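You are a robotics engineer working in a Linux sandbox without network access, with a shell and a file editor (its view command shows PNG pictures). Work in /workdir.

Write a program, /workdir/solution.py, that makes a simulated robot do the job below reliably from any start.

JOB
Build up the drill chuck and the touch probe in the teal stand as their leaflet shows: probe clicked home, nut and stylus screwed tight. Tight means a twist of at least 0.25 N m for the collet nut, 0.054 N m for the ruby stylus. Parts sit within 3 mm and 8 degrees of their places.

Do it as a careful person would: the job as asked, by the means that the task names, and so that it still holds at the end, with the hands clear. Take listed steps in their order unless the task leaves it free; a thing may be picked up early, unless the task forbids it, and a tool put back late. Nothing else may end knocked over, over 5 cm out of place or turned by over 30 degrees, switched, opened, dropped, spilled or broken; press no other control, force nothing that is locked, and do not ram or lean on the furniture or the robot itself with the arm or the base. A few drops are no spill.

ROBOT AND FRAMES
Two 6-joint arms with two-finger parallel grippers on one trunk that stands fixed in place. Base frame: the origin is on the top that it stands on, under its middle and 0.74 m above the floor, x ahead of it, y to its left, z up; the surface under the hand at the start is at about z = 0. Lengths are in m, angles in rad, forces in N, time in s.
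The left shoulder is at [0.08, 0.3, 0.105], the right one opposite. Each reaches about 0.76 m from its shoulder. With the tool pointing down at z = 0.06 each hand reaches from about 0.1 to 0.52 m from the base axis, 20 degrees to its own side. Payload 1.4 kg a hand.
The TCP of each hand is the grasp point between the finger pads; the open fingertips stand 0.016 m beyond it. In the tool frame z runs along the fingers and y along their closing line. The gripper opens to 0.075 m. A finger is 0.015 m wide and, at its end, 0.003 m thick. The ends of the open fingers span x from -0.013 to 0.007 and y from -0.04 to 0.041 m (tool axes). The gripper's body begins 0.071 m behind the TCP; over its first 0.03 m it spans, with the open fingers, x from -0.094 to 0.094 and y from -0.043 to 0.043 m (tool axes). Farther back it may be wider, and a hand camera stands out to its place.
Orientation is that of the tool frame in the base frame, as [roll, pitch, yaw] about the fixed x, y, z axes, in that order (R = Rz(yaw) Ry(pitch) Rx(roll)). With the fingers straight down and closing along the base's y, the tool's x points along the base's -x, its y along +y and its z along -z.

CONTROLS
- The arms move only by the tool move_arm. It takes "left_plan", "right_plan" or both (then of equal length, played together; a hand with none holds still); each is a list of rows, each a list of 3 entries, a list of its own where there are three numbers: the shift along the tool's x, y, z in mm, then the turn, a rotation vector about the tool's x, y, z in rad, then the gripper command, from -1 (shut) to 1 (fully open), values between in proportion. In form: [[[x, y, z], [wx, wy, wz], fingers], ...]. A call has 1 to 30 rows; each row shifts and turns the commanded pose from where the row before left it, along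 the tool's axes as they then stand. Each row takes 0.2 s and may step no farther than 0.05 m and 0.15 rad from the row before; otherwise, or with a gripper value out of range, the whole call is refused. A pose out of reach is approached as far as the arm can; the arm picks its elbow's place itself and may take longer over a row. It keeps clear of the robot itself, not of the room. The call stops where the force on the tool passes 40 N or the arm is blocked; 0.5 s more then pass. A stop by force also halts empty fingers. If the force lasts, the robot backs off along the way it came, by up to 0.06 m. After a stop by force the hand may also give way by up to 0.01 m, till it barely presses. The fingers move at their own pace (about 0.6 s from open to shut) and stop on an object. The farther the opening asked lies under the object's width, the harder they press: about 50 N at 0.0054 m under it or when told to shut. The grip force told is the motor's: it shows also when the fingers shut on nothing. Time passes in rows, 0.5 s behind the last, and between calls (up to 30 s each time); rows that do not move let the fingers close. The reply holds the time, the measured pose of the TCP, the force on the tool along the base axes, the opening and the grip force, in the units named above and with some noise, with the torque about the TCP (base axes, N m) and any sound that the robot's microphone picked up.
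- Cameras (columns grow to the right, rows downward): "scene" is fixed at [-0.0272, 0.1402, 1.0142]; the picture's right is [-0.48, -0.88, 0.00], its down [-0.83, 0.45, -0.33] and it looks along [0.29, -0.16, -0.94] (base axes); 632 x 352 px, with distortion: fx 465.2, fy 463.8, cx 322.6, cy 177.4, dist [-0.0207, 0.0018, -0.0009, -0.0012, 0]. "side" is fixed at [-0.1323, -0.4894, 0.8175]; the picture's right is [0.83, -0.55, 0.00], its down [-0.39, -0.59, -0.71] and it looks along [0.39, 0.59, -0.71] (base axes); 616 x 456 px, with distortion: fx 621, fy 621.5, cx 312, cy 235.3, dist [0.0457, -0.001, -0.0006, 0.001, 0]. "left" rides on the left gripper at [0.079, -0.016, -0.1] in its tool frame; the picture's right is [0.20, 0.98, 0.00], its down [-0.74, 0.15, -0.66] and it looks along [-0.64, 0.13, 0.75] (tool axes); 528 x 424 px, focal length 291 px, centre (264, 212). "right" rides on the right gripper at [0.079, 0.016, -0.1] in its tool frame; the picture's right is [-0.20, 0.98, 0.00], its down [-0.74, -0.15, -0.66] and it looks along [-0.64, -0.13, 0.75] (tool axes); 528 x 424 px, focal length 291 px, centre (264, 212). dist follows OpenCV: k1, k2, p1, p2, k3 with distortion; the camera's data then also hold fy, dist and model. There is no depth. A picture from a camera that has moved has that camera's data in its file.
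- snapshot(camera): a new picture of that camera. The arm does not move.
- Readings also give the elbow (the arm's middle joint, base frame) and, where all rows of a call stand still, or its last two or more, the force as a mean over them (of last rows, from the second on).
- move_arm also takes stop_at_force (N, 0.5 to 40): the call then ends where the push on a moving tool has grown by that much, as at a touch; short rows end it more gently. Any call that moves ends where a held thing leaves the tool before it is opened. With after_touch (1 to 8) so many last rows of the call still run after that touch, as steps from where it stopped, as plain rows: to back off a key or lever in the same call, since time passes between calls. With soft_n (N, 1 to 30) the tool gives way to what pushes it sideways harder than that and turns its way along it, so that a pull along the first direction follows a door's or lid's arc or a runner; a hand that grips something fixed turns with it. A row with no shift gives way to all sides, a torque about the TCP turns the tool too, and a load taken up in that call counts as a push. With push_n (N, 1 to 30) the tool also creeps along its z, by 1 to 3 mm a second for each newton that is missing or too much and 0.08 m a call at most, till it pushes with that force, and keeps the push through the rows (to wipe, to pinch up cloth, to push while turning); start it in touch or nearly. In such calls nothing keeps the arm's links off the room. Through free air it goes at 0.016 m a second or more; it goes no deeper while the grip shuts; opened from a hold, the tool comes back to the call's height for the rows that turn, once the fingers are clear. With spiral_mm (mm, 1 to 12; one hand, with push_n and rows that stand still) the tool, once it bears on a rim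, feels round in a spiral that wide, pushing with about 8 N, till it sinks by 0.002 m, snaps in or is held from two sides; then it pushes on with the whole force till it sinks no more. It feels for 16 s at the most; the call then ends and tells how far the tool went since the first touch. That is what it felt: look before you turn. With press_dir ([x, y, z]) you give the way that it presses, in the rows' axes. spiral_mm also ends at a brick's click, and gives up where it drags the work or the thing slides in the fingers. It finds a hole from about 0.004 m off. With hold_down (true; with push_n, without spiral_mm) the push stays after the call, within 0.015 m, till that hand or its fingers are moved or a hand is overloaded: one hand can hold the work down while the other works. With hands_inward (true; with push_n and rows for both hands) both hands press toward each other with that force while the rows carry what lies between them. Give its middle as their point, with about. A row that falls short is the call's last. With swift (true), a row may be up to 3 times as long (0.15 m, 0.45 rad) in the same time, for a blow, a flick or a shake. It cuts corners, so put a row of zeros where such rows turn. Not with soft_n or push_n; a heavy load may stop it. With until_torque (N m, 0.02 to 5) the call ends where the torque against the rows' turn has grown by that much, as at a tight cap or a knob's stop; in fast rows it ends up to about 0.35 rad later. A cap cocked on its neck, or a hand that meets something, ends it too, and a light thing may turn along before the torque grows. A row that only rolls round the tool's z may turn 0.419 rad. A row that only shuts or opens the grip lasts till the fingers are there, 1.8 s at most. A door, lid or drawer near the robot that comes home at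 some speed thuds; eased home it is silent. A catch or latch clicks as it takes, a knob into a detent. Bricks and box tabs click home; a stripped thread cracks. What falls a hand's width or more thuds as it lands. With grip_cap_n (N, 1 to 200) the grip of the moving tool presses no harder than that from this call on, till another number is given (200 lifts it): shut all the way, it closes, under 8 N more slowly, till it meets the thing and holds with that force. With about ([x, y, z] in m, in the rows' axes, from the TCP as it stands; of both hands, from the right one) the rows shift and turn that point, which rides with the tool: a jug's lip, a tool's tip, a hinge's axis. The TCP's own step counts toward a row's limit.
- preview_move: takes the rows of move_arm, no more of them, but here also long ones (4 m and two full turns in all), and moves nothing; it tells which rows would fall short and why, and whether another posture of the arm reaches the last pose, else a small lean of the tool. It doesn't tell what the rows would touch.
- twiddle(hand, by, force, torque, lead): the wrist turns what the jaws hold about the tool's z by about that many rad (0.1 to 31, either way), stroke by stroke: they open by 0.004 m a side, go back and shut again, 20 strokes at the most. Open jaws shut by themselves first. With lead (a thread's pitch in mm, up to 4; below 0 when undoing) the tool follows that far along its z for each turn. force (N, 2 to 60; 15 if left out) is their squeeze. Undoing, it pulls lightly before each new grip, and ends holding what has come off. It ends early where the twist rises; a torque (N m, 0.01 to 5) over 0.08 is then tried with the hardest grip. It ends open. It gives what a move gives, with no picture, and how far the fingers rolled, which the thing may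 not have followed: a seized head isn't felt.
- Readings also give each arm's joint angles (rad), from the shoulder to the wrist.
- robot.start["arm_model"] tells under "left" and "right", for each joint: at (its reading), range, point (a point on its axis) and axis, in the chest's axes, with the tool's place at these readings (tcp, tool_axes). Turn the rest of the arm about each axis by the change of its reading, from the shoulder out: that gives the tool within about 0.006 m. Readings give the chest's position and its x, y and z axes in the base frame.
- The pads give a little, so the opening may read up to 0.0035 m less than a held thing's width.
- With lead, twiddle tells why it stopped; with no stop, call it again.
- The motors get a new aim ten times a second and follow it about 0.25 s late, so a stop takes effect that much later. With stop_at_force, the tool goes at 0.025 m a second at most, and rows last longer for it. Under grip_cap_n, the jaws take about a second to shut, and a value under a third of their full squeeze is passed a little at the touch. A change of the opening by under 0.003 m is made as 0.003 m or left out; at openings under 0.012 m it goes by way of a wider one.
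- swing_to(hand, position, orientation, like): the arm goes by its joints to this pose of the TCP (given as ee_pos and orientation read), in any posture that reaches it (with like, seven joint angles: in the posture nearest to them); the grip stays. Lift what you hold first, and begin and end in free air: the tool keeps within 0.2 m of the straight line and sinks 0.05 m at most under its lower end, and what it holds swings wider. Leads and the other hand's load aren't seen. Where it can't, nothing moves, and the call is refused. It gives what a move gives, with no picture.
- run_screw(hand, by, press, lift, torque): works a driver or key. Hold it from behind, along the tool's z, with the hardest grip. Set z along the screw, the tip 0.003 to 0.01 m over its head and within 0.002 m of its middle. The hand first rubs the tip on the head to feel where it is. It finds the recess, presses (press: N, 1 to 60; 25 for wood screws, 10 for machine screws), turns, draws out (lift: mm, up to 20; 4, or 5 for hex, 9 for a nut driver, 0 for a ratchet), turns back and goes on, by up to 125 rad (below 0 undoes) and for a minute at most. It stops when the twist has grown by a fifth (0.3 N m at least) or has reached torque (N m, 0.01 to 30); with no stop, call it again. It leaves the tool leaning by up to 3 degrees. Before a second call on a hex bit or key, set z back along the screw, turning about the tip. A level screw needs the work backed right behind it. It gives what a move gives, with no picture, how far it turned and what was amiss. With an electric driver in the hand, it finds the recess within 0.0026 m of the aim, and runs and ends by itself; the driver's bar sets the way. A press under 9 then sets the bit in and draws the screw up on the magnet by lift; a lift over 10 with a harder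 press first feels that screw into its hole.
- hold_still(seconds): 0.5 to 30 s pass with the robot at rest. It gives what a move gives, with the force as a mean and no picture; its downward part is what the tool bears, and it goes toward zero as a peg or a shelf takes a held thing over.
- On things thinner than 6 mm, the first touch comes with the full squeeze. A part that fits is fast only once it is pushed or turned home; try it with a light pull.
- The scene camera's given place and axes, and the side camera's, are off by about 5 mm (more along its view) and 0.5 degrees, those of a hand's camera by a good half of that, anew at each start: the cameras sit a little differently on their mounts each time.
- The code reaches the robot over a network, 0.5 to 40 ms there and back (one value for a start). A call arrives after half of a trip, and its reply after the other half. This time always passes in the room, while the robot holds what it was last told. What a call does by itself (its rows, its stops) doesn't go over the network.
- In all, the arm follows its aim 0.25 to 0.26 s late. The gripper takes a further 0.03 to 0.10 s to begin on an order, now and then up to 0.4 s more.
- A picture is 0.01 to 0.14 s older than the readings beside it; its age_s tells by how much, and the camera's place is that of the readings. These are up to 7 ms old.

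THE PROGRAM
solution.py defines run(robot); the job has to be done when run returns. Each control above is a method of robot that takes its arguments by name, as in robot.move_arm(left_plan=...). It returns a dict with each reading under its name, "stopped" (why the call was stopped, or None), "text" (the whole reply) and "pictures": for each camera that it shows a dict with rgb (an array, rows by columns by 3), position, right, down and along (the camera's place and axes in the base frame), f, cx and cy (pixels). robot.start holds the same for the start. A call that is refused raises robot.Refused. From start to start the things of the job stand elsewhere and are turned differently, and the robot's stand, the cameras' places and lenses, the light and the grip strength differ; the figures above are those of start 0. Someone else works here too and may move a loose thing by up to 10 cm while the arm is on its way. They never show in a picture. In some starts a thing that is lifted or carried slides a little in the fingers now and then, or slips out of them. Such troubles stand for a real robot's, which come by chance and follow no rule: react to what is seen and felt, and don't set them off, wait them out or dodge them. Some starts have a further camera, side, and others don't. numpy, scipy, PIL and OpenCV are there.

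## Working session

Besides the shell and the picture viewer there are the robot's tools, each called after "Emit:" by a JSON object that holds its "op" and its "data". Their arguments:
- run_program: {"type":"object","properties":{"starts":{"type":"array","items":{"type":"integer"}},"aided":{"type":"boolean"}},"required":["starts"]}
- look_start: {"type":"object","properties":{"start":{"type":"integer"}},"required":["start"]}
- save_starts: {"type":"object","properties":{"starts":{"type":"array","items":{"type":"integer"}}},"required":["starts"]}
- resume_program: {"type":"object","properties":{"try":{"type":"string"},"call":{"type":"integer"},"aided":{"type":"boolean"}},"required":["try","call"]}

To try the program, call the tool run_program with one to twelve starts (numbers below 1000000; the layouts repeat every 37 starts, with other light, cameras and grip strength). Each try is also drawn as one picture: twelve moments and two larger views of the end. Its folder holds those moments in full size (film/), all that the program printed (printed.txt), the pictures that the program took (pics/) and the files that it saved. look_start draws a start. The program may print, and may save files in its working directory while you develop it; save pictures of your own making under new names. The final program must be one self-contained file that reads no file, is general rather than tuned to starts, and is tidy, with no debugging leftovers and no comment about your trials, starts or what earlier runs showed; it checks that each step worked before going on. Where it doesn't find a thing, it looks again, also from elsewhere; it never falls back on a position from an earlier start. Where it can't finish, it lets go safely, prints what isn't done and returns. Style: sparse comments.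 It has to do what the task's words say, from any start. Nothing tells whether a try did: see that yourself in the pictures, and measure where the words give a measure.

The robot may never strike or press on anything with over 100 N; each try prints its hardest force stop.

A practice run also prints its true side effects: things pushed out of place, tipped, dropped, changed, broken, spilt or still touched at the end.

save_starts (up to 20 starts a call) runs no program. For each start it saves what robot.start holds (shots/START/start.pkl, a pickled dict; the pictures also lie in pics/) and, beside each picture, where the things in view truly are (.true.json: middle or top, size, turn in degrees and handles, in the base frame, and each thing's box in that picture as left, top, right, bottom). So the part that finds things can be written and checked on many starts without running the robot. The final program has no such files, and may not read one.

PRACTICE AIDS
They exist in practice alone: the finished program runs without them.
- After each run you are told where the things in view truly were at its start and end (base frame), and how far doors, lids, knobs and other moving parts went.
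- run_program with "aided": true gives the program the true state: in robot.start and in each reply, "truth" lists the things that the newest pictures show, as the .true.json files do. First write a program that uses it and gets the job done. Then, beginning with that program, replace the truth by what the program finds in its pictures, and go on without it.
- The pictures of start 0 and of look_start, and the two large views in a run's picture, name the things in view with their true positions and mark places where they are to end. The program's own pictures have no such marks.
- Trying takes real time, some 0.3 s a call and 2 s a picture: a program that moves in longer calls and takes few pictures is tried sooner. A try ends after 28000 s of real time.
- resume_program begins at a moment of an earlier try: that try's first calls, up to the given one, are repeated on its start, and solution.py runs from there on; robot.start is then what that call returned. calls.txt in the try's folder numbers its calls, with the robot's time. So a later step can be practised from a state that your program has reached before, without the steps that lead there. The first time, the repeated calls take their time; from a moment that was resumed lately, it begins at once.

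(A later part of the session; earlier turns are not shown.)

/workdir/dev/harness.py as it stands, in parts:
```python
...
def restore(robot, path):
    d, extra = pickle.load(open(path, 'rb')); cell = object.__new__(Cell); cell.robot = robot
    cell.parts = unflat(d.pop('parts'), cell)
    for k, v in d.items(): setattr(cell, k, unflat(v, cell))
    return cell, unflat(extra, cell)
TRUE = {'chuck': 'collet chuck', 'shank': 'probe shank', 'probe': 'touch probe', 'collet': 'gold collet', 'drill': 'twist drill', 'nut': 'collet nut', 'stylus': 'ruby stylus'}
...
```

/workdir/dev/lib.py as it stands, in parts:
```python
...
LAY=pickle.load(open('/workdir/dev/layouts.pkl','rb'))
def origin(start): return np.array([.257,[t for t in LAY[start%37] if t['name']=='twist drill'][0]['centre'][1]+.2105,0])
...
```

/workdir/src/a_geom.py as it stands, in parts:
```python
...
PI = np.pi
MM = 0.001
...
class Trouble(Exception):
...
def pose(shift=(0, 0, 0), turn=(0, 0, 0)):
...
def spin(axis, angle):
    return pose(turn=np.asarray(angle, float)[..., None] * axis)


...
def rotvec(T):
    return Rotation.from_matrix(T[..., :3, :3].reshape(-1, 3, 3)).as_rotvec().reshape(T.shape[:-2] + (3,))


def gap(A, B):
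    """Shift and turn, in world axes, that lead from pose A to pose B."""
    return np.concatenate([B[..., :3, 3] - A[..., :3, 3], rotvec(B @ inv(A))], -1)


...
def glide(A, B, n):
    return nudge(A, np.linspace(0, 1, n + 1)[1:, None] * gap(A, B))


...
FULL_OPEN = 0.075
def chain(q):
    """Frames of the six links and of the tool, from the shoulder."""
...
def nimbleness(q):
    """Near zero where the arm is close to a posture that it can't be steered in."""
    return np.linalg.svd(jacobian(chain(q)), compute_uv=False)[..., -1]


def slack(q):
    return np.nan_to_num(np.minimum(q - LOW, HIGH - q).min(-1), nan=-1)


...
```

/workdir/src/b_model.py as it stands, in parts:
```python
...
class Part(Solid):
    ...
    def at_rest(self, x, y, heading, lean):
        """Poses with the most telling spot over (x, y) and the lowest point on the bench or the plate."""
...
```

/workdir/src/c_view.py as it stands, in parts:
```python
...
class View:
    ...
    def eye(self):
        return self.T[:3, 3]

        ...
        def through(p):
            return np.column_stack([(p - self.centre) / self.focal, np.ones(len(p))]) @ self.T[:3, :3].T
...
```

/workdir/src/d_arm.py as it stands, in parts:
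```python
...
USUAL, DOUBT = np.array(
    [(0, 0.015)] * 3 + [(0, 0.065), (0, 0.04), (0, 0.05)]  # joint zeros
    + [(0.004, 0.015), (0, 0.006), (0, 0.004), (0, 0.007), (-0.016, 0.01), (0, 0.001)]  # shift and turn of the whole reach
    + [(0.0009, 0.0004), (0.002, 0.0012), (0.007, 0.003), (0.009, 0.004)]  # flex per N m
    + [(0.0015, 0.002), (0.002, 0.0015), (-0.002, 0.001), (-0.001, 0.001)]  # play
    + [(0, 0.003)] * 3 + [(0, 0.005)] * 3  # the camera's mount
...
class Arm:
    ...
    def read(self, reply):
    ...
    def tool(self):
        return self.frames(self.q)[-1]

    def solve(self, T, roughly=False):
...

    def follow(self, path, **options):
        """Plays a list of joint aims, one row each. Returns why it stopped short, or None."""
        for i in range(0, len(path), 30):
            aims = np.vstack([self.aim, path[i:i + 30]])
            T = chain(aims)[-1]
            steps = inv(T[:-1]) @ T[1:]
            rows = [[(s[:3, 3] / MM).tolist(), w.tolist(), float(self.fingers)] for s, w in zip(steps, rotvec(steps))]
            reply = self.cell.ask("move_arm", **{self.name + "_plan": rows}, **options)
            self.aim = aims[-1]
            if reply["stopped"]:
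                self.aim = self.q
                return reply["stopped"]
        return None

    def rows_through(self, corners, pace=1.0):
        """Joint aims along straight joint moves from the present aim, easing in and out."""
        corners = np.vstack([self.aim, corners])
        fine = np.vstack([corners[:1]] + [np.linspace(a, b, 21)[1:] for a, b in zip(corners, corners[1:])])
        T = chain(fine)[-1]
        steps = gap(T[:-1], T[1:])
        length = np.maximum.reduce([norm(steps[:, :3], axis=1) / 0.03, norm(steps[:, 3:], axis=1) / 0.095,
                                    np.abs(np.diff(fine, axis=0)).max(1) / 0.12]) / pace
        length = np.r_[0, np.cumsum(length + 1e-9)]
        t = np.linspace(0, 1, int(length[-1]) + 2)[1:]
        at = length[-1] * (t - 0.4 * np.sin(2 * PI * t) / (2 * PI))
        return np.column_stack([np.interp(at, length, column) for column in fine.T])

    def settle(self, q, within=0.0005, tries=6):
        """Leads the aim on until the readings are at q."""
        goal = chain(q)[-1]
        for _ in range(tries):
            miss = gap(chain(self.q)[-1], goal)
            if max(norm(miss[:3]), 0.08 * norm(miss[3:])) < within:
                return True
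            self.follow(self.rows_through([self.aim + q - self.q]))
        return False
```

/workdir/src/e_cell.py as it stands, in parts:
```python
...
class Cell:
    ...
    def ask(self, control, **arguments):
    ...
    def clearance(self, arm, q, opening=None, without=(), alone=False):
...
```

```bash
cd /workdir; ls pics start0/pics; cat dev/lib.py; cat runs/012_start7/dev.txt | head -30
```

```text
pics:

start0/pics:
000_left.json
000_left.png
000_right.json
000_right.png
000_scene.json
000_scene.png
000_side.json
000_side.png
import sys,glob,pickle,json,time,os
for f in sorted(glob.glob('/workdir/src/[a-z]_*.py')): exec(compile(open(f).read(),f,'exec'))
np.set_printoptions(precision=4,suppress=True,linewidth=200)
LAY=pickle.load(open('/workdir/dev/layouts.pkl','rb'))
def origin(start): return np.array([.257,[t for t in LAY[start%37] if t['name']=='twist drill'][0]['centre'][1]+.2105,0])
def draw(v,pts=(),sc=2,col=(0,0,255),im=None,gamma=.8):
    if im is None: im=cv2.resize((255*(v.rgb[...,::-1]/255)**gamma).astype(np.uint8),None,fx=sc,fy=sc,interpolation=cv2.INTER_CUBIC)
    if len(pts):
        for x,y in v.project(np.asarray(pts)[:,:3]): cv2.circle(im,(int(round(((x+.5)*sc-.5)*16)),int(round(((y+.5)*sc-.5)*16))),14,col,-1,cv2.LINE_AA,4)
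    return im
def mont(ims,cols,name='/workdir/tmp/m.png'):
    h=max(i.shape[0] for i in ims);w=max(i.shape[1] for i in ims)
    ims=[cv2.copyMakeBorder(i,0,h-i.shape[0],0,w-i.shape[1],cv2.BORDER_CONSTANT) for i in ims]
    while len(ims)%cols: ims.append(ims[0]*0)
    cv2.imwrite(name,np.vstack([np.hstack(ims[r:r+cols]) for r in range(0,len(ims),cols)]))
def shot(i): return pickle.load(open(f'/workdir/shots/{i}/start.pkl','rb'))
exec(open('/workdir/dev/harness.py').read().replace("open('dev.txt', 'w')",'sys.stdout'))
shank [   0.52    0.46    0.81 2241.  ]
probe [   0.49    0.48    0.85 1672.  ]
chuck [   0.43    0.52    0.78 1985.  ]
nut [  0.54   0.61   0.89 711.  ]
collet [   0.31    0.21    0.81 1120.  ]
drill [  0.1    0.14   0.8  486.  ]
stylus [  0.16   0.4    0.83 508.  ]
    shank true [ 95.  -31.5  20. ] 84 27.0 mine-true (array([ 0.4,  0.5, -0.5]), 84)
    probe true [89.  89.5 20. ] 90 -102.0 mine-true (array([ 0.5,  0.7, -0.2]), 90)
    chuck true [-134.   144.5   22. ] 90 -162.0 mine-true (array([-0.5,  1.2, -0.6]), 90)
    nut true [  -6.  -163.5   32. ] 0 -82.0 mine-true (array([-0.4, -0.3, -0.3]), 1)
    collet true [-82.  -33.5  16. ] 0 -99.0 mine-true (array([-0.6, -0.3, -0.1]), 0)
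    drill true [ -58.  -210.5   52. ] 0 -90.0 mine-true (array([-0.1, -0.4,  0. ]), 0)
    stylus true [   4.  -210.5   47. ] 0 -90.0 mine-true (array([ 0.2, -0.1,  0.4]), 0)
state base clock 98.5
```

View /workdir/start0/pics/000_side.png

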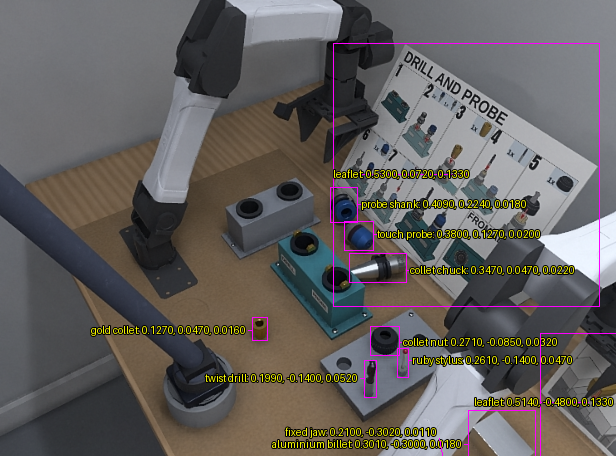

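```bash
cd /workdir; cat > dev/lay.py <<'E'
exec(open('/workdir/dev/lib.py').read())
for i in range(37):
    o=origin(i);d={t['name']:t for t in LAY[i]}
    s='%2d y%4d '%(i,o[1]*1000)
    for n in ('chuck','shank','probe','collet','nut'):
        t=d.get(TRUE[n])
        if t: c=(np.array(t['centre'])-o)*1000; s+='%s %4d %4d %2d t%3d y%4d | '%(n[:2],*c,t['tilt'],t['yaw'])
    print(s)
print(LAY[0][0])
E
python dev/lay.py
```

```text
 0 y  70 ch   89  -23 22 t 90 y 165 | sh  151  153 18 t 75 y 171 | pr  123   56 20 t 90 y   4 | co -130  -23 16 t  0 y -58 | nu   14 -155 32 t  0 y-100 | 
 1 y  70 ch   77  290 22 t 90 y-171 | sh   74   18 20 t 84 y -50 | pr  110  127 20 t 90 y  58 | co -131 -128 16 t  0 y 114 | nu   12 -159 32 t  0 y -97 | 
 2 y  70 ch  110  104 21 t 85 y -38 | sh  105    4 20 t 84 y  86 | pr  -85   73 20 t 90 y 100 | co -145 -191 16 t  0 y -25 | nu    8 -153 32 t  0 y -80 | 
 3 y  70 ch -135   97 19 t 76 y  24 | sh  -88   39 20 t 84 y -62 | pr   93  -97 20 t 90 y -49 | co  118  108 16 t  0 y  25 | nu   -3 -154 32 t  0 y -82 | 
 4 y  70 ch  104   83 22 t 90 y-124 | sh  149  178 18 t 76 y  23 | pr   95 -103 20 t 90 y  64 | co -101  -37 16 t  0 y   6 | nu   -6 -156 32 t  0 y -98 | 
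 5 y 170 ch   91   22 23 t 90 y-117 | sh  -31  248 20 t 84 y 169 | pr  -94   33 20 t 90 y   5 | co  106  -72 16 t  0 y-148 | nu   -4 -153 32 t  0 y -91 | 
 6 y 170 ch   73   70 22 t 90 y-109 | sh   85  -49 20 t 84 y-105 | pr -199  -61 20 t 90 y-150 | co -120  -71 16 t  0 y -46 | nu   18 -161 32 t  0 y -85 | 
 7 y  20 ch -134  144 22 t 90 y-162 | sh   94  -31 20 t 84 y  27 | pr   88   89 20 t 90 y-102 | co  -82  -33 16 t  0 y -99 | nu   -6 -163 32 t  0 y -82 | 
 8 y -29 ch -102  219 22 t 90 y -98 | sh  -96   81 20 t 84 y-125 | pr   94  -44 20 t 90 y-120 | co  113 -127 16 t  0 y -30 | nu    2 -151 32 t  0 y -83 | 
 9 y -29 ch  101  -52 22 t 90 y 121 | sh -107  195 20 t 84 y  66 | pr   46  110 20 t 90 y-130 | co -136  -52 16 t  0 y  37 | nu    5 -156 32 t  0 y -96 | 
10 y  70 ch   42  231 22 t 90 y   2 | sh -101   65 20 t 84 y 155 | pr  110   18 20 t 90 y  44 | co  102   92 16 t  0 y 112 | nu    3 -153 32 t  0 y -85 | 
11 y  70 ch  117    3 22 t 90 y  74 | sh  -80   22 20 t 84 y  99 | pr  -96 -282 20 t 90 y-105 | co  131 -245 16 t  0 y 152 | nu    6 -160 32 t  0 y -87 | 
12 y  70 ch  106   17 23 t 90 y -79 | sh -104   81 22 t 90 y -53 | pr  145 -175 20 t 90 y -90 | co  -77  -59 16 t  0 y 163 | nu   20 -159 32 t  0 y -93 | 
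13 y 270 ch   90  102 22 t 90 y-112 | sh  -63  266 20 t 84 y-130 | pr -170 -128 20 t 90 y -56 | co  -90    9 16 t  0 y 145 | nu  -11 -159 32 t  0 y-108 | 
14 y 370 ch -120  173 22 t 90 y-116 | sh  149   -2 52 t180 y  -9 | pr  101  -77 20 t 90 y -19 | co  129 -177 16 t  0 y -51 | nu   -7 -166 32 t  0 y -88 | 
15 y  70 ch -104 -118 23 t 90 y 128 | sh   93  -76 20 t 84 y   0 | pr -158   71 20 t 90 y  24 | co  136 -148 16 t  0 y  98 | nu    8 -162 32 t  0 y-100 | 
16 y 370 ch  -27  114 23 t 90 y -75 | sh -134  138 20 t 84 y 106 | pr  115  -72 20 t 90 y   6 | co -141 -217 16 t  0 y  53 | nu    4 -152 32 t  0 y -90 | 
17 y  70 ch -135  -90 20 t 75 y-122 | sh   89   78 20 t 84 y -46 | pr -180   88 20 t 90 y -19 | co   75  -31 16 t  0 y  78 | nu  -12 -152 32 t  0 y -82 | 
18 y 270 ch   -9  234 22 t 90 y  14 | sh  114   87 18 t 75 y 141 | pr   97  -32 20 t 90 y-100 | co  122 -111 16 t  0 y-161 | nu   -7 -165 32 t  0 y -89 | 
19 y  20 ch -106   40 22 t 90 y -13 | sh   75   91 20 t 84 y -37 | pr -153  -68 20 t 90 y -56 | co  102  -10 16 t  0 y-163 | nu   -6 -162 32 t  0 y -99 | 
20 y  70 ch   72  232 22 t 90 y-171 | sh -116  167 18 t 75 y -19 | pr   70  -18 20 t 90 y 143 | co   56  -92 16 t  0 y  59 | nu    1 -145 32 t  0 y -92 | 
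21 y  70 ch   76  107 22 t 90 y 159 | sh  -81  -23 20 t 84 y -91 | pr -231 -184 20 t 90 y 154 | co -204   30 16 t  0 y -83 | nu   -6 -163 32 t  0 y -84 | 
22 y  70 ch   37  239 22 t 90 y   3 | sh   77  -45 20 t 84 y  90 | pr  -63    9 20 t 90 y-173 | co -184    6 16 t  0 y-143 | nu   -5 -165 32 t  0 y -93 | 
23 y 120 ch  -11  255 22 t 90 y-141 | sh  113  113 20 t 84 y   9 | pr  107   -1 20 t 90 y 110 | co  124 -104 16 t  0 y -27 | nu    4 -148 32 t  0 y -96 | 
24 y  20 ch -140  144 22 t 90 y  16 | sh   85  -94 18 t 75 y -45 | pr -138  -18 20 t 90 y -16 | co -164  -52 16 t  0 y-109 | nu    2 -154 32 t  0 y -91 | 
25 y  70 ch  -34  240 22 t 90 y  18 | sh  140 -108 23 t 90 y 173 | pr -125   24 20 t 90 y  91 | co -141 -303 16 t  0 y  11 | nu    5 -167 32 t  0 y -91 | 
26 y -29 ch   62  251 22 t 90 y 170 | sh  -53  255 20 t 84 y  20 | pr   98  -55 20 t 90 y -25 | co -130  -98 16 t  0 y  72 | nu  -10 -159 32 t  0 y-100 | 
27 y  20 ch   99   70 22 t 90 y -37 | sh  118  234 20 t 84 y   9 | pr  125 -203 20 t 90 y 107 | co -143  130 16 t  0 y  67 | nu   12 -164 32 t  0 y -86 | 
28 y -29 ch -101  109 20 t 75 y  66 | sh -143  162 17 t 76 y   7 | pr  119 -153 20 t 90 y -95 | co -100   56 16 t  0 y 144 | nu   -6 -157 32 t  0 y -91 | 
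29 y  70 ch -113  -64 22 t 90 y 177 | sh  -95  104 20 t 84 y-135 | pr    1  121 20 t 90 y  83 | co   86   99 16 t  0 y -68 | nu   -1 -164 32 t  0 y -84 | 
30 y  70 ch -111  -32 22 t 90 y -99 | sh    1  225 18 t 75 y -88 | pr  101   39 20 t 90 y-153 | co -103  107 16 t  0 y  62 | nu   -1 -163 32 t  0 y -85 | 
31 y -29 ch   69  233 22 t 90 y  -2 | sh   99  -93 22 t 90 y-147 | pr  -83  -71 20 t 90 y-169 | co   91   97 16 t  0 y-169 | nu    2 -164 32 t  0 y -98 | 
32 y  70 ch -132   17 22 t 90 y -87 | sh   75   30 22 t 90 y-100 | pr -163 -123 20 t 90 y -74 | co -260 -219 16 t  0 y 125 | nu  -10 -159 32 t  0 y -90 | 
33 y -29 ch   50  280 22 t 90 y 101 | sh  -60  256 20 t 84 y 140 | pr -188 -124 20 t 90 y-107 | co  -83   67 16 t  0 y 177 | nu    5 -159 32 t  0 y -88 | 
34 y 170 ch  -22  237 19 t 76 y  -6 | sh  103  -81 20 t 84 y 116 | pr -158  -34 20 t 90 y -17 | co -116    7 16 t  0 y-124 | nu    4 -151 32 t  0 y -92 | 
35 y  70 ch   54  110 22 t 90 y   9 | sh   68  -66 20 t 84 y  49 | pr  -71  -41 20 t 90 y -47 | co -212 -160 16 t  0 y 113 | nu    6 -160 32 t  0 y -86 | 
36 y  70 ch  157  -62 23 t 90 y  19 | sh  -61    5 17 t 76 y-104 | pr   96   37 20 t 90 y -11 | co -171 -218 16 t  0 y-146 | nu   -7 -155 32 t  0 y -77 | 
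{'name': 'collet chuck', 'centre': [0.347, 0.047, 0.022], 'size': [0.043, 0.046, 0.118], 'yaw': 165.0, 'tilt': 90, 'foot_top_z': [0.0, 0.043]}
```

```bash
cd /workdir; cat > dev/t6.py <<'E'
exec(open('/workdir/dev/lib.py').read())
for s in (7,19):
    cell,ex=restore(None,f'/workdir/runs/012_start{s}/base.pkl');d={t['name']:t for t in LAY[s]}
    for n in ('chuck','shank','probe'):
        T=cell.parts[n].T;print(n,np.degrees(np.arctan2(T[1,2],T[0,2])).round(),d[TRUE[n]]['yaw'],d[TRUE[n]]['tilt'],d[TRUE[n]])
    print([t for t in LAY[s] if t['name']=='leaflet'],origin(s),cell.furniture[2].T,cell.furniture[3].T)
    print(cell.arms[0].errors)
print([t['name'] for t in LAY[7]])
E
python dev/t6.py; cat dev/det.py
```

```text
chuck -162.0 -162.0 90 {'name': 'collet chuck', 'centre': [0.123, 0.165, 0.022], 'size': [0.043, 0.046, 0.118], 'yaw': -162.0, 'tilt': 90, 'foot_top_z': [0.0, 0.043]}
shank 27.0 27.0 84 {'name': 'probe shank', 'centre': [0.352, -0.011, 0.02], 'size': [0.043, 0.046, 0.104], 'yaw': 27.0, 'tilt': 84, 'foot_top_z': [-0.007, 0.047]}
probe -102.0 -102.0 90 {'name': 'touch probe', 'centre': [0.346, 0.11, 0.02], 'size': [0.04, 0.04, 0.057], 'yaw': -102.0, 'tilt': 90, 'foot_top_z': [0.0, 0.04]}
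[{'name': 'leaflet', 'centre': [0.514, -0.53, 0.133], 'size': [0.42, 0.193, 0.265], 'yaw': -90.0, 'tilt': 0, 'foot_top_z': [0.0, 0.265]}, {'name': 'leaflet', 'centre': [0.525, 0.006, 0.133], 'size': [0.42, 0.193, 0.265], 'yaw': -92.0, 'tilt': 0, 'foot_top_z': [0.0, 0.265], 'box': [0, 111, 159, 424]}] [0.257  0.0205 0.    ] [[ 0.8652  0.0425  0.4996  0.1692]
 [-0.0372  0.9991 -0.0206 -0.0091]
 [-0.5    -0.0007  0.866   0.0005]
 [ 0.      0.      0.      1.    ]] [[ 0.8676  0.0214  0.4969  0.1625]
 [-0.0157  0.9998 -0.0156 -0.4348]
 [-0.4971  0.0058  0.8677  0.0018]
 [ 0.      0.      0.      1.    ]]
[-0.002   0.0166 -0.0016  0.0473  0.0201  0.0079  0.0142 -0.0041 -0.0013  0.0008 -0.0268 -0.      0.0007  0.0025  0.0078  0.0095  0.0004  0.0018 -0.0016 -0.0007  0.0027 -0.0012 -0.0037 -0.
  0.0016  0.0002  0.0018 -0.005  -0.0003]
chuck -13.0 -13.0 90 {'name': 'collet chuck', 'centre': [0.151, 0.061, 0.022], 'size': [0.043, 0.046, 0.118], 'yaw': -13.0, 'tilt': 90, 'foot_top_z': [0.0, 0.043]}
shank -37.0 -37.0 84 {'name': 'probe shank', 'centre': [0.332, 0.112, 0.02], 'size': [0.043, 0.046, 0.104], 'yaw': -37.0, 'tilt': 84, 'foot_top_z': [-0.007, 0.047]}
probe 35.0 -56.0 90 {'name': 'touch probe', 'centre': [0.104, -0.048, 0.02], 'size': [0.04, 0.04, 0.057], 'yaw': -56.0, 'tilt': 90, 'foot_top_z': [-0.008, 0.048]}
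[{'name': 'leaflet', 'centre': [0.514, -0.53, 0.133], 'size': [0.42, 0.193, 0.265], 'yaw': -90.0, 'tilt': 0, 'foot_top_z': [0.0, 0.265]}, {'name': 'leaflet', 'centre': [0.518, 0.027, 0.133], 'size': [0.42, 0.193, 0.265], 'yaw': -90.0, 'tilt': 0, 'foot_top_z': [0.0, 0.265], 'box': [0, 88, 182, 424]}] [0.257  0.0205 0.    ] [[ 0.867  -0.0021  0.4983  0.1621]
 [ 0.0016  1.      0.0013  0.0076]
 [-0.4983 -0.0003  0.867   0.0001]
 [ 0.      0.      0.      1.    ]] [[ 0.8671  0.0023  0.4981  0.1578]
 [-0.0017  1.     -0.0015 -0.5494]
 [-0.4981  0.0004  0.8671  0.0005]
 [ 0.      0.      0.      1.    ]]
[ 0.0116  0.0083 -0.0011  0.0041 -0.0076 -0.0029 -0.0042 -0.0016  0.0002  0.0022 -0.0163  0.0001  0.0008  0.0018  0.0065  0.0083  0.0005  0.0026 -0.0021 -0.0007 -0.0012  0.0015  0.0032  0.0031
 -0.0034 -0.0004 -0.0017 -0.0034  0.0019]
['collet chuck', 'gold collet', 'twist drill', 'probe shank', 'collet nut', 'touch probe', 'ruby stylus', 'brass wedge', 'aluminium billet', 'sliding jaw', 'fixed jaw', 'leaflet', 'leaflet', 'aluminium billet']
from lib import *
class Fake: start=shot(0)
runs=sorted(glob.glob('../runs/009_*')+glob.glob('../runs/010_*'))
if len(sys.argv)>1: runs=[r for r in runs if r.split('start')[1] in sys.argv[1:]]
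for run in runs:
    st=int(run.split('start')[1]);cell,ex=restore(Fake(),run+'/survey2.pkl');cell.parts={n:Part(n) for n in PROFILES}
    V=[v for v in ex['views'] if v.placed]+ex['wide'];print(st)
    cell.keep_out=[];cell.furniture[0]=Solid([[(15, y - 106, 0), (105, y + 106, 6)] for y in (-300,300)],[(0, 0, 0, 35, 57, 57), (0, 0, 35, 110, 42, 42), (0, 0, 110, 560, 30, 30)],cell.robot_pose,dark=True);cell.stands.dark=cell.furniture[1].dark=False
    cell.furniture[2:]=[find_leaflet(ex['wide'], -0.22, 0.22), find_leaflet(ex['wide'], -0.68, -0.42)]
    for sheet in cell.furniture[2:]:
        if sheet.own_edges is not None:
            a=sheet.T[:3,3].copy();r=fit_solid(sheet, V[:-len(ex['wide'])], [cell.stands], np.diag([0.006, 0.006, 0.001, 0.002, 0.003, 0.015]) ** 2, (9, 6, 4, 3))
    for n,p in cell.parts.items():
        t=time.time();R=locate(cell,p,V);tr=[t for t in LAY[st] if t['name']==TRUE[n]][0]
        if p.T is None: print('  ',n,'NOT FOUND',np.round(R[2:],2));continue
        e=mm(carry(p.T,np.array([p.middle*Z]))[0]-tr['centre']+origin(st));dt=np.degrees(tilt(p.T))-tr['tilt']
        print(f' {n[:3]}',np.round(R[2:5],2),*((e,round(dt)) if norm(e)>2.5 or abs(dt)>2.5 else ()),end='')
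    print()
    cell.robot.last={'clock':0};dump(cell,run+'/survey3',**ex)
```

```bash
cd /workdir; cat > dev/t7.py <<'E'
exec(open('/workdir/dev/lib.py').read())
cell,ex=restore(None,'/workdir/runs/012_start7/base.pkl')
def grip_pose(roll, along, lean):
    return spin(Z, roll) @ pose(along * Z) @ spin(Y, PI - lean)
for p in cell.parts.values(): p.T=None
psi=np.radians(np.arange(-180,180,10))
for oy in (-.03,.07,.17,.27,.37):
  cell.robot_pose=pose([-.257,-oy,0])
  for arm in cell.arms:
    arm.errors=USUAL.copy();arm.bias=np.eye(4)
    if arm.name=='right' and oy>.2: continue
    print(oy,arm.name)
    for y,z in ((.047,.10),(.047,.135),(-.047,.175),(.047,.22)):
        s='   z %.3f '%z
        for b in (0,15,30,45,60,75,-30,-45,-60):
            q=arm.solve(pose([0,y,z])@grip_pose(psi,0,np.radians(b)),roughly=True)
            ok=slack(q)>.05
            ok[ok]=nimbleness(q[ok])>.06
            s+=' %d:%3d'%(b,ok.sum()*10)
        print(s)
E
python dev/t7.py
```

```text
-0.03 left
   z 0.100  0:240 15:220 30:200 45:180 60:160 75:100 -30:100 -45: 80 -60: 70
   z 0.135  0:180 15:200 30:180 45:160 60:160 75:110 -30: 80 -45: 70 -60: 60
   z 0.175  0:  0 15:  0 30:130 45:140 60:140 75:130 -30: 30 -45: 40 -60: 40
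   z 0.220  0:  0 15:  0 30:120 45:130 60:140 75:110 -30: 20 -45: 40 -60: 40
-0.03 right
   z 0.100  0:240 15:230 30:190 45:170 60:160 75:120 -30: 80 -45: 80 -60: 60
   z 0.135  0: 80 15:180 30:170 45:160 60:150 75:120 -30: 60 -45: 70 -60: 50
   z 0.175  0:  0 15:140 30:150 45:150 60:140 75: 90 -30: 60 -45: 60 -60: 60
   z 0.220  0:  0 15:  0 30:110 45:130 60:130 75:120 -30: 30 -45: 30 -60: 30
0.07 left
   z 0.100  0:240 15:220 30:200 45:180 60:150 75: 60 -30:130 -45:120 -60: 90
   z 0.135  0:240 15:210 30:180 45:160 60:150 75: 80 -30:100 -45: 90 -60: 80
   z 0.175  0:  0 15:120 30:140 45:140 60:140 75:110 -30: 60 -45: 60 -60: 40
   z 0.220  0:  0 15:  0 30:110 45:120 60:120 75: 80 -30: 20 -45: 40 -60: 40
0.07 right
   z 0.100  0:  0 15:130 30:160 45:160 60:160 75:140 -30: 40 -45: 50 -60: 40
   z 0.135  0:  0 15:  0 30:140 45:140 60:160 75:140 -30: 40 -45: 50 -60: 40
   z 0.175  0:  0 15:100 30:140 45:150 60:150 75:120 -30: 40 -45: 50 -60: 40
   z 0.220  0:  0 15:  0 30:  0 45:100 60:120 75:120 -30:  0 -45: 40 -60: 20
0.17 left
   z 0.100  0:250 15:220 30:200 45:170 60:110 75:  0 -30:160 -45:140 -60: 70
   z 0.135  0:250 15:200 30:170 45:150 60:110 75:  0 -30:100 -45:100 -60: 40
   z 0.175  0:  0 15:140 30:150 45:140 60:130 75: 80 -30: 60 -45: 70 -60: 60
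   z 0.220  0:  0 15:  0 30:100 45:100 60: 80 75:  0 -30:  0 -45: 20 -60:  0
0.17 right
   z 0.100  0:  0 15:  0 30:  0 45:100 60:130 75:130 -30:  0 -45: 20 -60:  0
   z 0.135  0:  0 15:  0 30:  0 45: 90 60:110 75:130 -30:  0 -45: 10 -60:  0
   z 0.175  0:  0 15:  0 30: 80 45:130 60:140 75:140 -30: 20 -45: 30 -60: 20
   z 0.220  0:  0 15:  0 30:  0 45:  0 60: 90 75:110 -30:  0 -45:  0 -60:  0
0.27 left
   z 0.100  0:260 15:220 30:200 45:160 60:  0 75:  0 -30:180 -45:120 -60: 80
   z 0.135  0:260 15:200 30:160 45:140 60:  0 75:  0 -30:120 -45: 80 -60: 40
   z 0.175  0:  0 15:130 30:130 45:130 60: 70 75:  0 -30: 50 -45: 60 -60: 20
   z 0.220  0:  0 15:  0 30: 80 45:100 60:  0 75:  0 -30:  0 -45:  0 -60:  0
0.37 left
   z 0.100  0:250 15:230 30:200 45:170 60:140 75: 20 -30:150 -45:120 -60: 80
   z 0.135  0:250 15:210 30:170 45:150 60:130 75: 20 -30:110 -45:100 -60: 60
   z 0.175  0:  0 15:120 30:130 45:120 60:  0 75:  0 -30: 30 -45: 30 -60: 10
   z 0.220  0:  0 15:  0 30:100 45:110 60:110 75: 20 -30: 10 -45: 20 -60: 10
```

```bash
cd /workdir; python - <<'E'
import re
s=open('src/d_arm.py').read()
old=s[s.index('    def follow(self'):s.index('    def rows_through')]
new='''    def follow(self, path, **options):
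        """Plays a list of joint aims, a row each. Returns why it stopped short, or None."""
        path = np.vstack([self.aim, path])
        T = chain(path)[-1]
        steps = gap(T[:-1], T[1:])
        pieces = np.maximum(norm(steps[:, :3], axis=1) / 0.04, norm(steps[:, 3:], axis=1) / 0.12).astype(int) + 1
        path = np.vstack([np.linspace(a, b, n + 1)[1:] for a, b, n in zip(path, path[1:], pieces)])
        for i in range(0, len(path), 30):
            aims = np.vstack([self.aim, path[i:i + 30]])
            T = chain(aims)[-1]
            steps = inv(T[:-1]) @ T[1:]
            rows = [[(s[:3, 3] / MM).tolist(), w.tolist(), float(self.fingers)] for s, w in zip(steps, rotvec(steps))]
            reply = self.cell.ask("move_arm", **{self.name + "_plan": rows}, **options)
            self.aim = aims[-1]
            if reply["stopped"]:
                self.aim = self.q
                return reply["stopped"]
        return None

'''
s=s.replace(old,new)
old=s[s.index('    def settle(self'):]
new='''    def through(self, poses, **options):
        """Leads the tool through these poses, a row each; the aim keeps its lead over the readings."""
        q = self.solve(np.concatenate([self.tool[None], poses]))
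        if slack(q).min() < -0.025:
            raise Trouble(f"the {self.name} arm can't reach that far")
        return self.follow(self.aim + q[1:] - q[0], **options)

    def move(self, T, speed=0.08, **options):
        step = gap(self.tool, T)
        rows = int(max(norm(step[:3]), 0.15 * norm(step[3:])) / (0.2 * speed)) + 1
        return self.through(glide(self.tool, T, rows), **options)

    def shift(self, by, speed=0.08, **options):
        return self.move(pose(by) @ self.tool, speed, **options)

    def settle(self, T, within=0.0007, tries=5):
        """Leads the aim on until the tool is at T."""
        for _ in range(tries):
            miss = gap(self.tool, T)
            if max(norm(miss[:3]), 0.06 * norm(miss[3:])) < within:
                break
            self.move(T)

    def grip(self, opening, **options):
        self.fingers = np.clip(2 * opening / FULL_OPEN - 1, -1, 1)
        self.follow([self.aim], **options)
'''
s=s.replace(old,new)
open('src/d_arm.py','w').write(s)
E
cat > src/h_grasp.py <<'E'


# ---------------------------------------------------------------- grasps

# Where along its axis a part is gripped, and its width there.
GRIPS = {"chuck": (0.012, 0.046), "shank": (0.012, 0.046), "probe": (0.02, 0.04), "nut": (0.012, 0.041),
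         "collet": (0.032, 0.0244), "drill": (0.075, 0.012), "stylus": (0.017, 0.014)}
ROLLS = np.radians(np.arange(-180, 180, 10))


def grip_pose(roll, along, lean):
    """The tool in a part's frame: closing across the axis, and leaning so far from pointing down along it."""
    return spin(Z, roll) @ pose(np.asarray(along)[..., None] * Z) @ spin(Y, PI - lean)


def reach(cell, arm, poses, opening, without=()):
    """Joint angles for these tool poses, and the room there; less near the end of the arm's range."""
    q = arm.solve(poses, roughly=True)
    ok = slack(q) > 0.02
    room = np.full(ok.shape, -1.0)
    if ok.any():
        q[ok] = arm.solve(poses[ok])
        ok = slack(q) > 0.02
    if ok.any():
        ease = np.minimum((slack(q[ok]) - 0.02) / 10, (nimbleness(q[ok]) - 0.05) / 3)
        room[ok] = np.minimum(cell.clearance(arm, q[ok], opening, without, alone=True), ease)
    return q, room


def room_along(cell, arm, poses, opening, without=()):
    """The least room over a series of poses; the first axis runs along the series."""
    room = np.full(poses.shape[1:-2], 1.0)
    for T in poses:
        ok = room > 0
        if ok.any():
            room[ok] = np.minimum(room[ok], reach(cell, arm, T[ok], opening, without)[1])
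    return room


def pick_room(cell, arm, part, grips, opening):
    """Room for taking a part with these grips, and whether to come along the fingers or from above."""
    T = part.T @ grips
    room = room_along(cell, arm, np.array([pose(up * Z) @ T for up in (0, 0.05, 0.025)]), opening, (part,))
    ways = [room_along(cell, arm, np.array([way(d) for d in (0, 0.015, 0.03, 0.05)]), opening) for way in
            (lambda d: T @ pose(-d * Z), lambda d: pose(d * Z) @ T)]
    return np.minimum(room, np.maximum(*ways)), ways[1] > ways[0] + 0.001
E
cat > dev/t8.py <<'E'
exec(open('/workdir/dev/lib.py').read())
def layout(st,rnd):
    cell,ex=BASE
    o=origin(st);cell.robot_pose=pose(-o);cell.furniture[0].T=cell.keep_out[0].T=cell.robot_pose
    for a in cell.arms: a.errors=USUAL.copy();a.bias=np.eye(4)
    for t in LAY[st]:
        for n,p in cell.parts.items():
            if TRUE[n]==t['name']:
                c=np.array(t['centre'])-o;T=spin(Z,np.radians(t['yaw']))@spin(Y,np.radians(t['tilt']));T[:3,3]=c-p.middle*T[:3,2];p.T=T
                if t['tilt']>10: T[2,3]=p.at_rest(c[0],c[1],0.,np.radians(t['tilt']))[2,3]
    L=sorted([t for t in LAY[st] if t['name']=='leaflet'],key=lambda t:-t['centre'][1])
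    for f,t in zip(cell.furniture[2:],L): f.T=pose((np.array(t['centre'])-o)*[1,1,0])@spin(Z,np.radians(t['yaw']+90))@pose([-.099,0,0])@spin(Y,PI/6)
    return cell
BASE=restore(None,'/workdir/runs/012_start7/base.pkl')
SEAT={'chuck':(.0472,.081,.085),'shank':(-.0472,.081,.085),'probe':(-.0472,.116,.025),'collet':(.0472,.104,.04),'drill':(.0472,.094,.05),'nut':(.0472,.118,.08),'stylus':(-.0472,.161,.02)}
if __name__=='__main__':
  leans=np.radians([0,15,25,35,45,52,58,65,72,80,90,-25,-35,-45,-52,-58,-65,-72,-80,-90])
  for st in range(37):
    cell=layout(st,0);s='%2d '%st;t0=time.time()
    for n in ('chuck','shank','collet','drill','nut','probe','stylus'):
        p=cell.parts[n];along,w=GRIPS[n];y,z,up=SEAT[n];best=(-1,)
        for arm in cell.arms:
            G=grip_pose(ROLLS[None],along,leans[:,None])
            pr,above=pick_room(cell,arm,p,G,w+.014)
            sr=room_along(cell,arm,np.array([pose([0,y,z+u])@G for u in (0,up,up/2)]),w+.01,(p,))
            sc=np.minimum(pr.max(1),sr.max(1));i=sc.argmax()
            best=max(best,(sc[i],arm.name[0],np.degrees(leans[i])))
        s+='%s %5.1f %s%4d | '%(n[:2],best[0]*1000,best[1],best[2]) if best[0]>0 else '%s   NONE     | '%n[:2]
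        p.T=pose([0,y,z])
    print(s,round(time.time()-t0))
E
python dev/t8.py
```

```text
 0 ch   NONE     | sh   0.8 l -52 | co   1.6 l  14 | dr   7.0 l -35 | nu   NONE     | pr   NONE     | st   3.2 l  52 |  4
 1 ch   1.0 l -45 | sh   4.3 r  72 | co   1.6 l  14 | dr   7.0 l -35 | nu   NONE     | pr   NONE     | st   3.2 l  52 |  4
 2 ch   NONE     | sh   1.0 l  72 | co   1.6 l  14 | dr   7.0 l -35 | nu   NONE     | pr   NONE     | st   3.2 l  52 |  4
 3 ch   NONE     | sh   NONE     | co   1.6 l  14 | dr   7.0 l -35 | nu   NONE     | pr   NONE     | st   3.2 l  52 |  4
 4 ch   NONE     | sh   NONE     | co   1.6 l  14 | dr   7.0 l -35 | nu   NONE     | pr   4.6 l -45 | st   3.2 l  52 |  4
 5 ch   NONE     | sh   4.0 l  52 | co   1.6 l  14 | dr   7.0 r  58 | nu   NONE     | pr   NONE     | st   3.2 l  52 |  4
 6 ch   NONE     | sh   NONE     | co   1.6 l  14 | dr   7.0 r  58 | nu   NONE     | pr   NONE     | st   3.2 l  52 |  4
 7 ch   1.7 l  58 | sh   NONE     | co   1.6 l  14 | dr   7.0 r -35 | nu   NONE     | pr   NONE     | st   3.2 l  52 |  4
 8 ch   NONE     | sh   4.0 r -35 | co   1.6 r  14 | dr   7.0 l  58 | nu   NONE     | pr   2.4 r -72 | st   3.2 l  52 |  4
 9 ch   NONE     | sh   NONE     | co   1.6 r  14 | dr   7.0 l  58 | nu   NONE     | pr   NONE     | st   3.2 l  52 |  4
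10 ch   NONE     | sh   1.0 l -45 | co   1.6 l  14 | dr   7.0 l -35 | nu   NONE     | pr   3.2 l -65 | st   3.2 l  52 |  4
11 ch   1.0 l -45 | sh   NONE     | co   1.5 r  25 | dr   7.0 l -35 | nu   NONE     | pr   NONE     | st   3.2 l  52 |  4
12 ch   1.0 r -45 | sh   NONE     | co   1.6 l  14 | dr   7.0 l -35 | nu   NONE     | pr   4.6 r -45 | st   3.2 l  52 |  4
13 ch   NONE     | sh   NONE     | co   NONE     | dr   7.0 l  25 | nu   NONE     | pr   2.7 l  65 | st   3.2 r  52 |  4
14 ch   NONE     | sh   NONE     | co   1.6 l  14 | dr   7.0 l -35 | nu   NONE     | pr   NONE     | st   3.2 l  52 |  3
15 ch   1.0 l -45 | sh   NONE     | co   1.5 l  25 | dr   7.0 l -35 | nu   NONE     | pr   4.0 l  90 | st   3.2 l  52 |  4
16 ch   NONE     | sh   2.2 l  58 | co   1.6 l  14 | dr   7.0 l -35 | nu   NONE     | pr   NONE     | st   3.2 l  52 |  3
17 ch   4.0 l  72 | sh   1.0 l  80 | co   1.6 l  14 | dr   7.0 l -35 | nu   NONE     | pr   4.0 r  58 | st   3.2 l  52 |  4
18 ch   NONE     | sh   NONE     | co   1.6 l  14 | dr   7.0 l  25 | nu   NONE     | pr   3.4 l -58 | st   3.2 r  52 |  4
19 ch   NONE     | sh   2.5 r  80 | co   1.6 l  14 | dr   7.0 r -35 | nu   NONE     | pr   3.9 r -52 | st   3.2 l  52 |  4
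20 ch   NONE     | sh   NONE     | co   1.6 l  14 | dr   7.0 l -35 | nu   NONE     | pr   NONE     | st   3.2 l  52 |  4
21 ch   NONE     | sh   1.0 r -52 | co   1.5 l  25 | dr   7.0 l -35 | nu   NONE     | pr   NONE     | st   3.2 l  52 |  4
22 ch   NONE     | sh   NONE     | co   1.6 l  14 | dr   7.0 l -35 | nu   NONE     | pr   4.6 r -45 | st   3.2 l  52 |  4
23 ch   NONE     | sh   NONE     | co   1.6 l  14 | dr   7.0 l -35 | nu   NONE     | pr   3.9 l -52 | st   3.2 l  52 |  4
24 ch   NONE     | sh   NONE     | co   1.6 l  14 | dr   7.0 r -35 | nu   NONE     | pr   NONE     | st   3.2 l  52 |  4
25 ch   1.3 l  65 | sh   1.0 l -45 | co   NONE     | dr   7.0 l -35 | nu   NONE     | pr   4.0 r  90 | st   3.2 l  52 |  4
26 ch   1.0 l -45 | sh   5.0 l  52 | co   1.6 r  14 | dr   7.0 l  58 | nu   NONE     | pr   2.5 r  90 | st   3.2 l  52 |  4
27 ch   NONE     | sh   NONE     | co   1.6 l  14 | dr   7.0 r -35 | nu   NONE     | pr   NONE     | st   3.2 l  52 |  4
28 ch   NONE     | sh   NONE     | co   1.6 r  14 | dr   7.0 l  58 | nu   NONE     | pr   NONE     | st   3.2 l  52 |  4
29 ch   NONE     | sh   3.8 r -45 | co   1.6 l  14 | dr   7.0 l -35 | nu   NONE     | pr   NONE     | st   3.2 l  52 |  4
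30 ch   1.0 l  72 | sh   NONE     | co   1.6 l  14 | dr   7.0 l -35 | nu   NONE     | pr   NONE     | st   3.2 l  52 |  4
31 ch   NONE     | sh   NONE     | co   1.6 r  14 | dr   7.0 l  58 | nu   NONE     | pr   4.6 r -45 | st   3.2 l  52 |  4
32 ch   1.1 l  72 | sh   NONE     | co   1.5 r  25 | dr   7.0 l -35 | nu   NONE     | pr   4.6 r -45 | st   3.2 l  52 |  4
33 ch   4.8 l  80 | sh   NONE     | co   1.6 r  14 | dr   7.0 l  58 | nu   NONE     | pr   NONE     | st   3.2 l  52 |  4
34 ch   NONE     | sh   NONE     | co   1.6 l  14 | dr   7.0 r  58 | nu   NONE     | pr   4.0 r  90 | st   3.2 l  52 |  4
35 ch   NONE     | sh   1.0 l -45 | co   1.5 r  25 | dr   7.0 l -35 | nu   NONE     | pr   NONE     | st   3.2 l  52 |  4
36 ch   NONE     | sh   NONE     | co   1.6 l  14 | dr   7.0 l -35 | nu   NONE     | pr   NONE     | st   3.2 l  52 |  4
```

```bash
cd /workdir; cat > dev/t9.py <<'E'
__name__='x';exec(open('/workdir/dev/t8.py').read())
np.set_printoptions(precision=0,suppress=True,linewidth=200)
leans=np.radians([0,15,25,35,45,52,58,65,72,80,90,-25,-35,-45,-52,-58,-65,-72,-80,-90])
for st in map(int,sys.argv[1:]):
    cell=layout(st,0);print(st,' '*9,np.degrees(leans))
    for n in ('chuck','shank','collet','drill','nut','probe','stylus'):
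        p=cell.parts[n];along,w=GRIPS[n];y,z,up=SEAT[n];best=(-1,)
        for arm in cell.arms:
            if n in('collet','drill','stylus'): continue
            G=grip_pose(ROLLS[None],along,leans[:,None])
            pr,above=pick_room(cell,arm,p,G,w+.014)
            sr=room_along(cell,arm,np.array([pose([0,y,z+u])@G for u in (0,up,up/2)]),w+.01,(p,))
            print(n[:2],arm.name[0],'pick',' '.join('%3d'%x for x in (pr.max(1)*1000).clip(-99)));print('     seat',' '.join('%3d'%x for x in (sr.max(1)*1000).clip(-99)))
        p.T=pose([0,y,z])
E
python dev/t9.py 7 3
```

```text
7           [  0.  15.  25.  35.  45.  52.  58.  65.  72.  80.  90. -25. -35. -45. -52. -58. -65. -72. -80. -90.]
ch l pick -99 -74 -40 -25  -8   0   1   1   1   2   2 -99 -99 -39  -9   1   0   0   1   1
     seat   0   4   4   4   4   4   4   4   4   0 -12   4   4   0   0  -2  -6  -9 -13 -99
ch r pick -99 -48 -49 -52 -50 -50 -42 -33 -18 -10  -3 -48 -36 -12  -9  -4   0   3   3   1
     seat   0   3   4   4   4   4   5   5   6   3 -11   4   0   0   0   0  -4  -7 -11 -99
sh l pick -99 -99 -99 -48 -56 -44 -30 -18  -9  -3   2 -99 -99 -99 -60 -99  -6   5   0  -8
     seat   0   4   4   4   4   4   3   0   0   0 -11   0   0   0   0   0  -2  -9 -15 -99
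sh r pick -99 -99 -99 -99 -99 -99 -99 -99 -99 -18   2 -99 -99 -99 -99 -99 -99 -99 -99 -99
     seat   0   4   4   4   4   4   5   5   5   2 -11   4   4   3   2  -2  -2  -4 -11 -99
nu l pick  -3  -4  -4  -3  -2  -1  -2 -18 -35 -52 -72  -3  -3  -6 -14 -21 -31 -41 -51 -99
     seat -99   6   9   9   9   9   9   9   9   9   9   5   9   9   9   9   8   2  -4 -99
nu r pick  -3  -4  -4  -3  -2  -1  -2 -18 -35 -52 -99  -3  -3  -6 -14 -20 -31 -41 -51 -99
     seat -99 -99   9   9   9   9   9   9   9   9   9   3   9   9   9   9   8   5  -2 -99
pr l pick -99 -99 -99 -45 -18 -18 -20 -17 -14 -11  -1 -99 -99 -99 -99 -99 -45  -1  -1  -7
     seat  -8   6   6   6   7   8   9  10  11  12  13   6   6   6   6   6   6   5   0 -99
pr r pick -99 -99 -45 -51 -58 -55 -52 -55 -56 -49 -99 -21 -10  -4  -3  -1  -1  -1  -4 -28
     seat   0   6   6   6   7   8   9  10  11  12  13   6   6   6   6   6   6   4  -1 -99
3           [  0.  15.  25.  35.  45.  52.  58.  65.  72.  80.  90. -25. -35. -45. -52. -58. -65. -72. -80. -90.]
ch l pick -49 -48 -42 -36 -25 -18 -12 -11  -9  -3  -3 -33 -28 -12  -4  -3  -3  -3  -3  -1
     seat   0   4   4   4   4   4   4   4   4  -2 -12   4   2   0   0  -2 -10 -15 -23 -99
ch r pick -99 -99 -99 -99 -99 -17 -12 -11  -9  -3  -4 -99 -99 -99 -99 -99 -99 -48 -99 -12
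     seat -99   0   4   4   4   4   5   5   6   4 -11   1   0   0   0  -2 -13 -16 -22 -99
sh l pick -99 -99 -99 -99 -99 -41 -25 -18 -10  -6  -5 -99 -99 -99 -99 -99 -99 -99 -99 -31
     seat   0   4   4   4   4   4   3   0   0   0 -11   0   0   0   0   0  -2  -4 -11 -99
sh r pick -40 -31 -41 -35 -28 -21 -18 -12 -12 -13 -26 -15  -6  -5  -2  -2  -2  -1   0   2
     seat   0   4   4   4   4   4   5   5   5   2 -11   4   4   3   2   0  -4  -9 -12 -99
nu l pick  -3  -4  -4  -3  -2  -1  -2 -18 -35 -52 -72  -3  -3  -6 -14 -21 -31 -41 -51 -99
     seat -99   7   9   9   9   9   9   9   9   9   1   5   9   9   9   8   4   0  -6 -99
nu r pick  -3  -4  -4  -3  -2  -1  -2 -18 -35 -52 -99  -3  -3  -6 -14 -20 -31 -41 -51 -99
     seat -99   0  -6   9   9   9   9   9   9   9   9 -99   3   8   9   8   4   2  -1 -99
pr l pick -99 -99 -99 -99 -99 -99 -99 -99 -99 -99  -3 -99 -99 -99 -99 -99 -99 -99 -99 -99
     seat   0   6   6   6   7   8   9  10  11  12  13   6   6   6   6   6   6   5  -1 -99
pr r pick -99 -99 -50 -28 -19 -14 -13 -11  -9  -7  -3 -99 -15  -2   0  -1  -1  -1  -3 -14
     seat -99   6   6   6   7   8   9  10  11  12  13   6   6   6   6   6   6   5   0 -99
```

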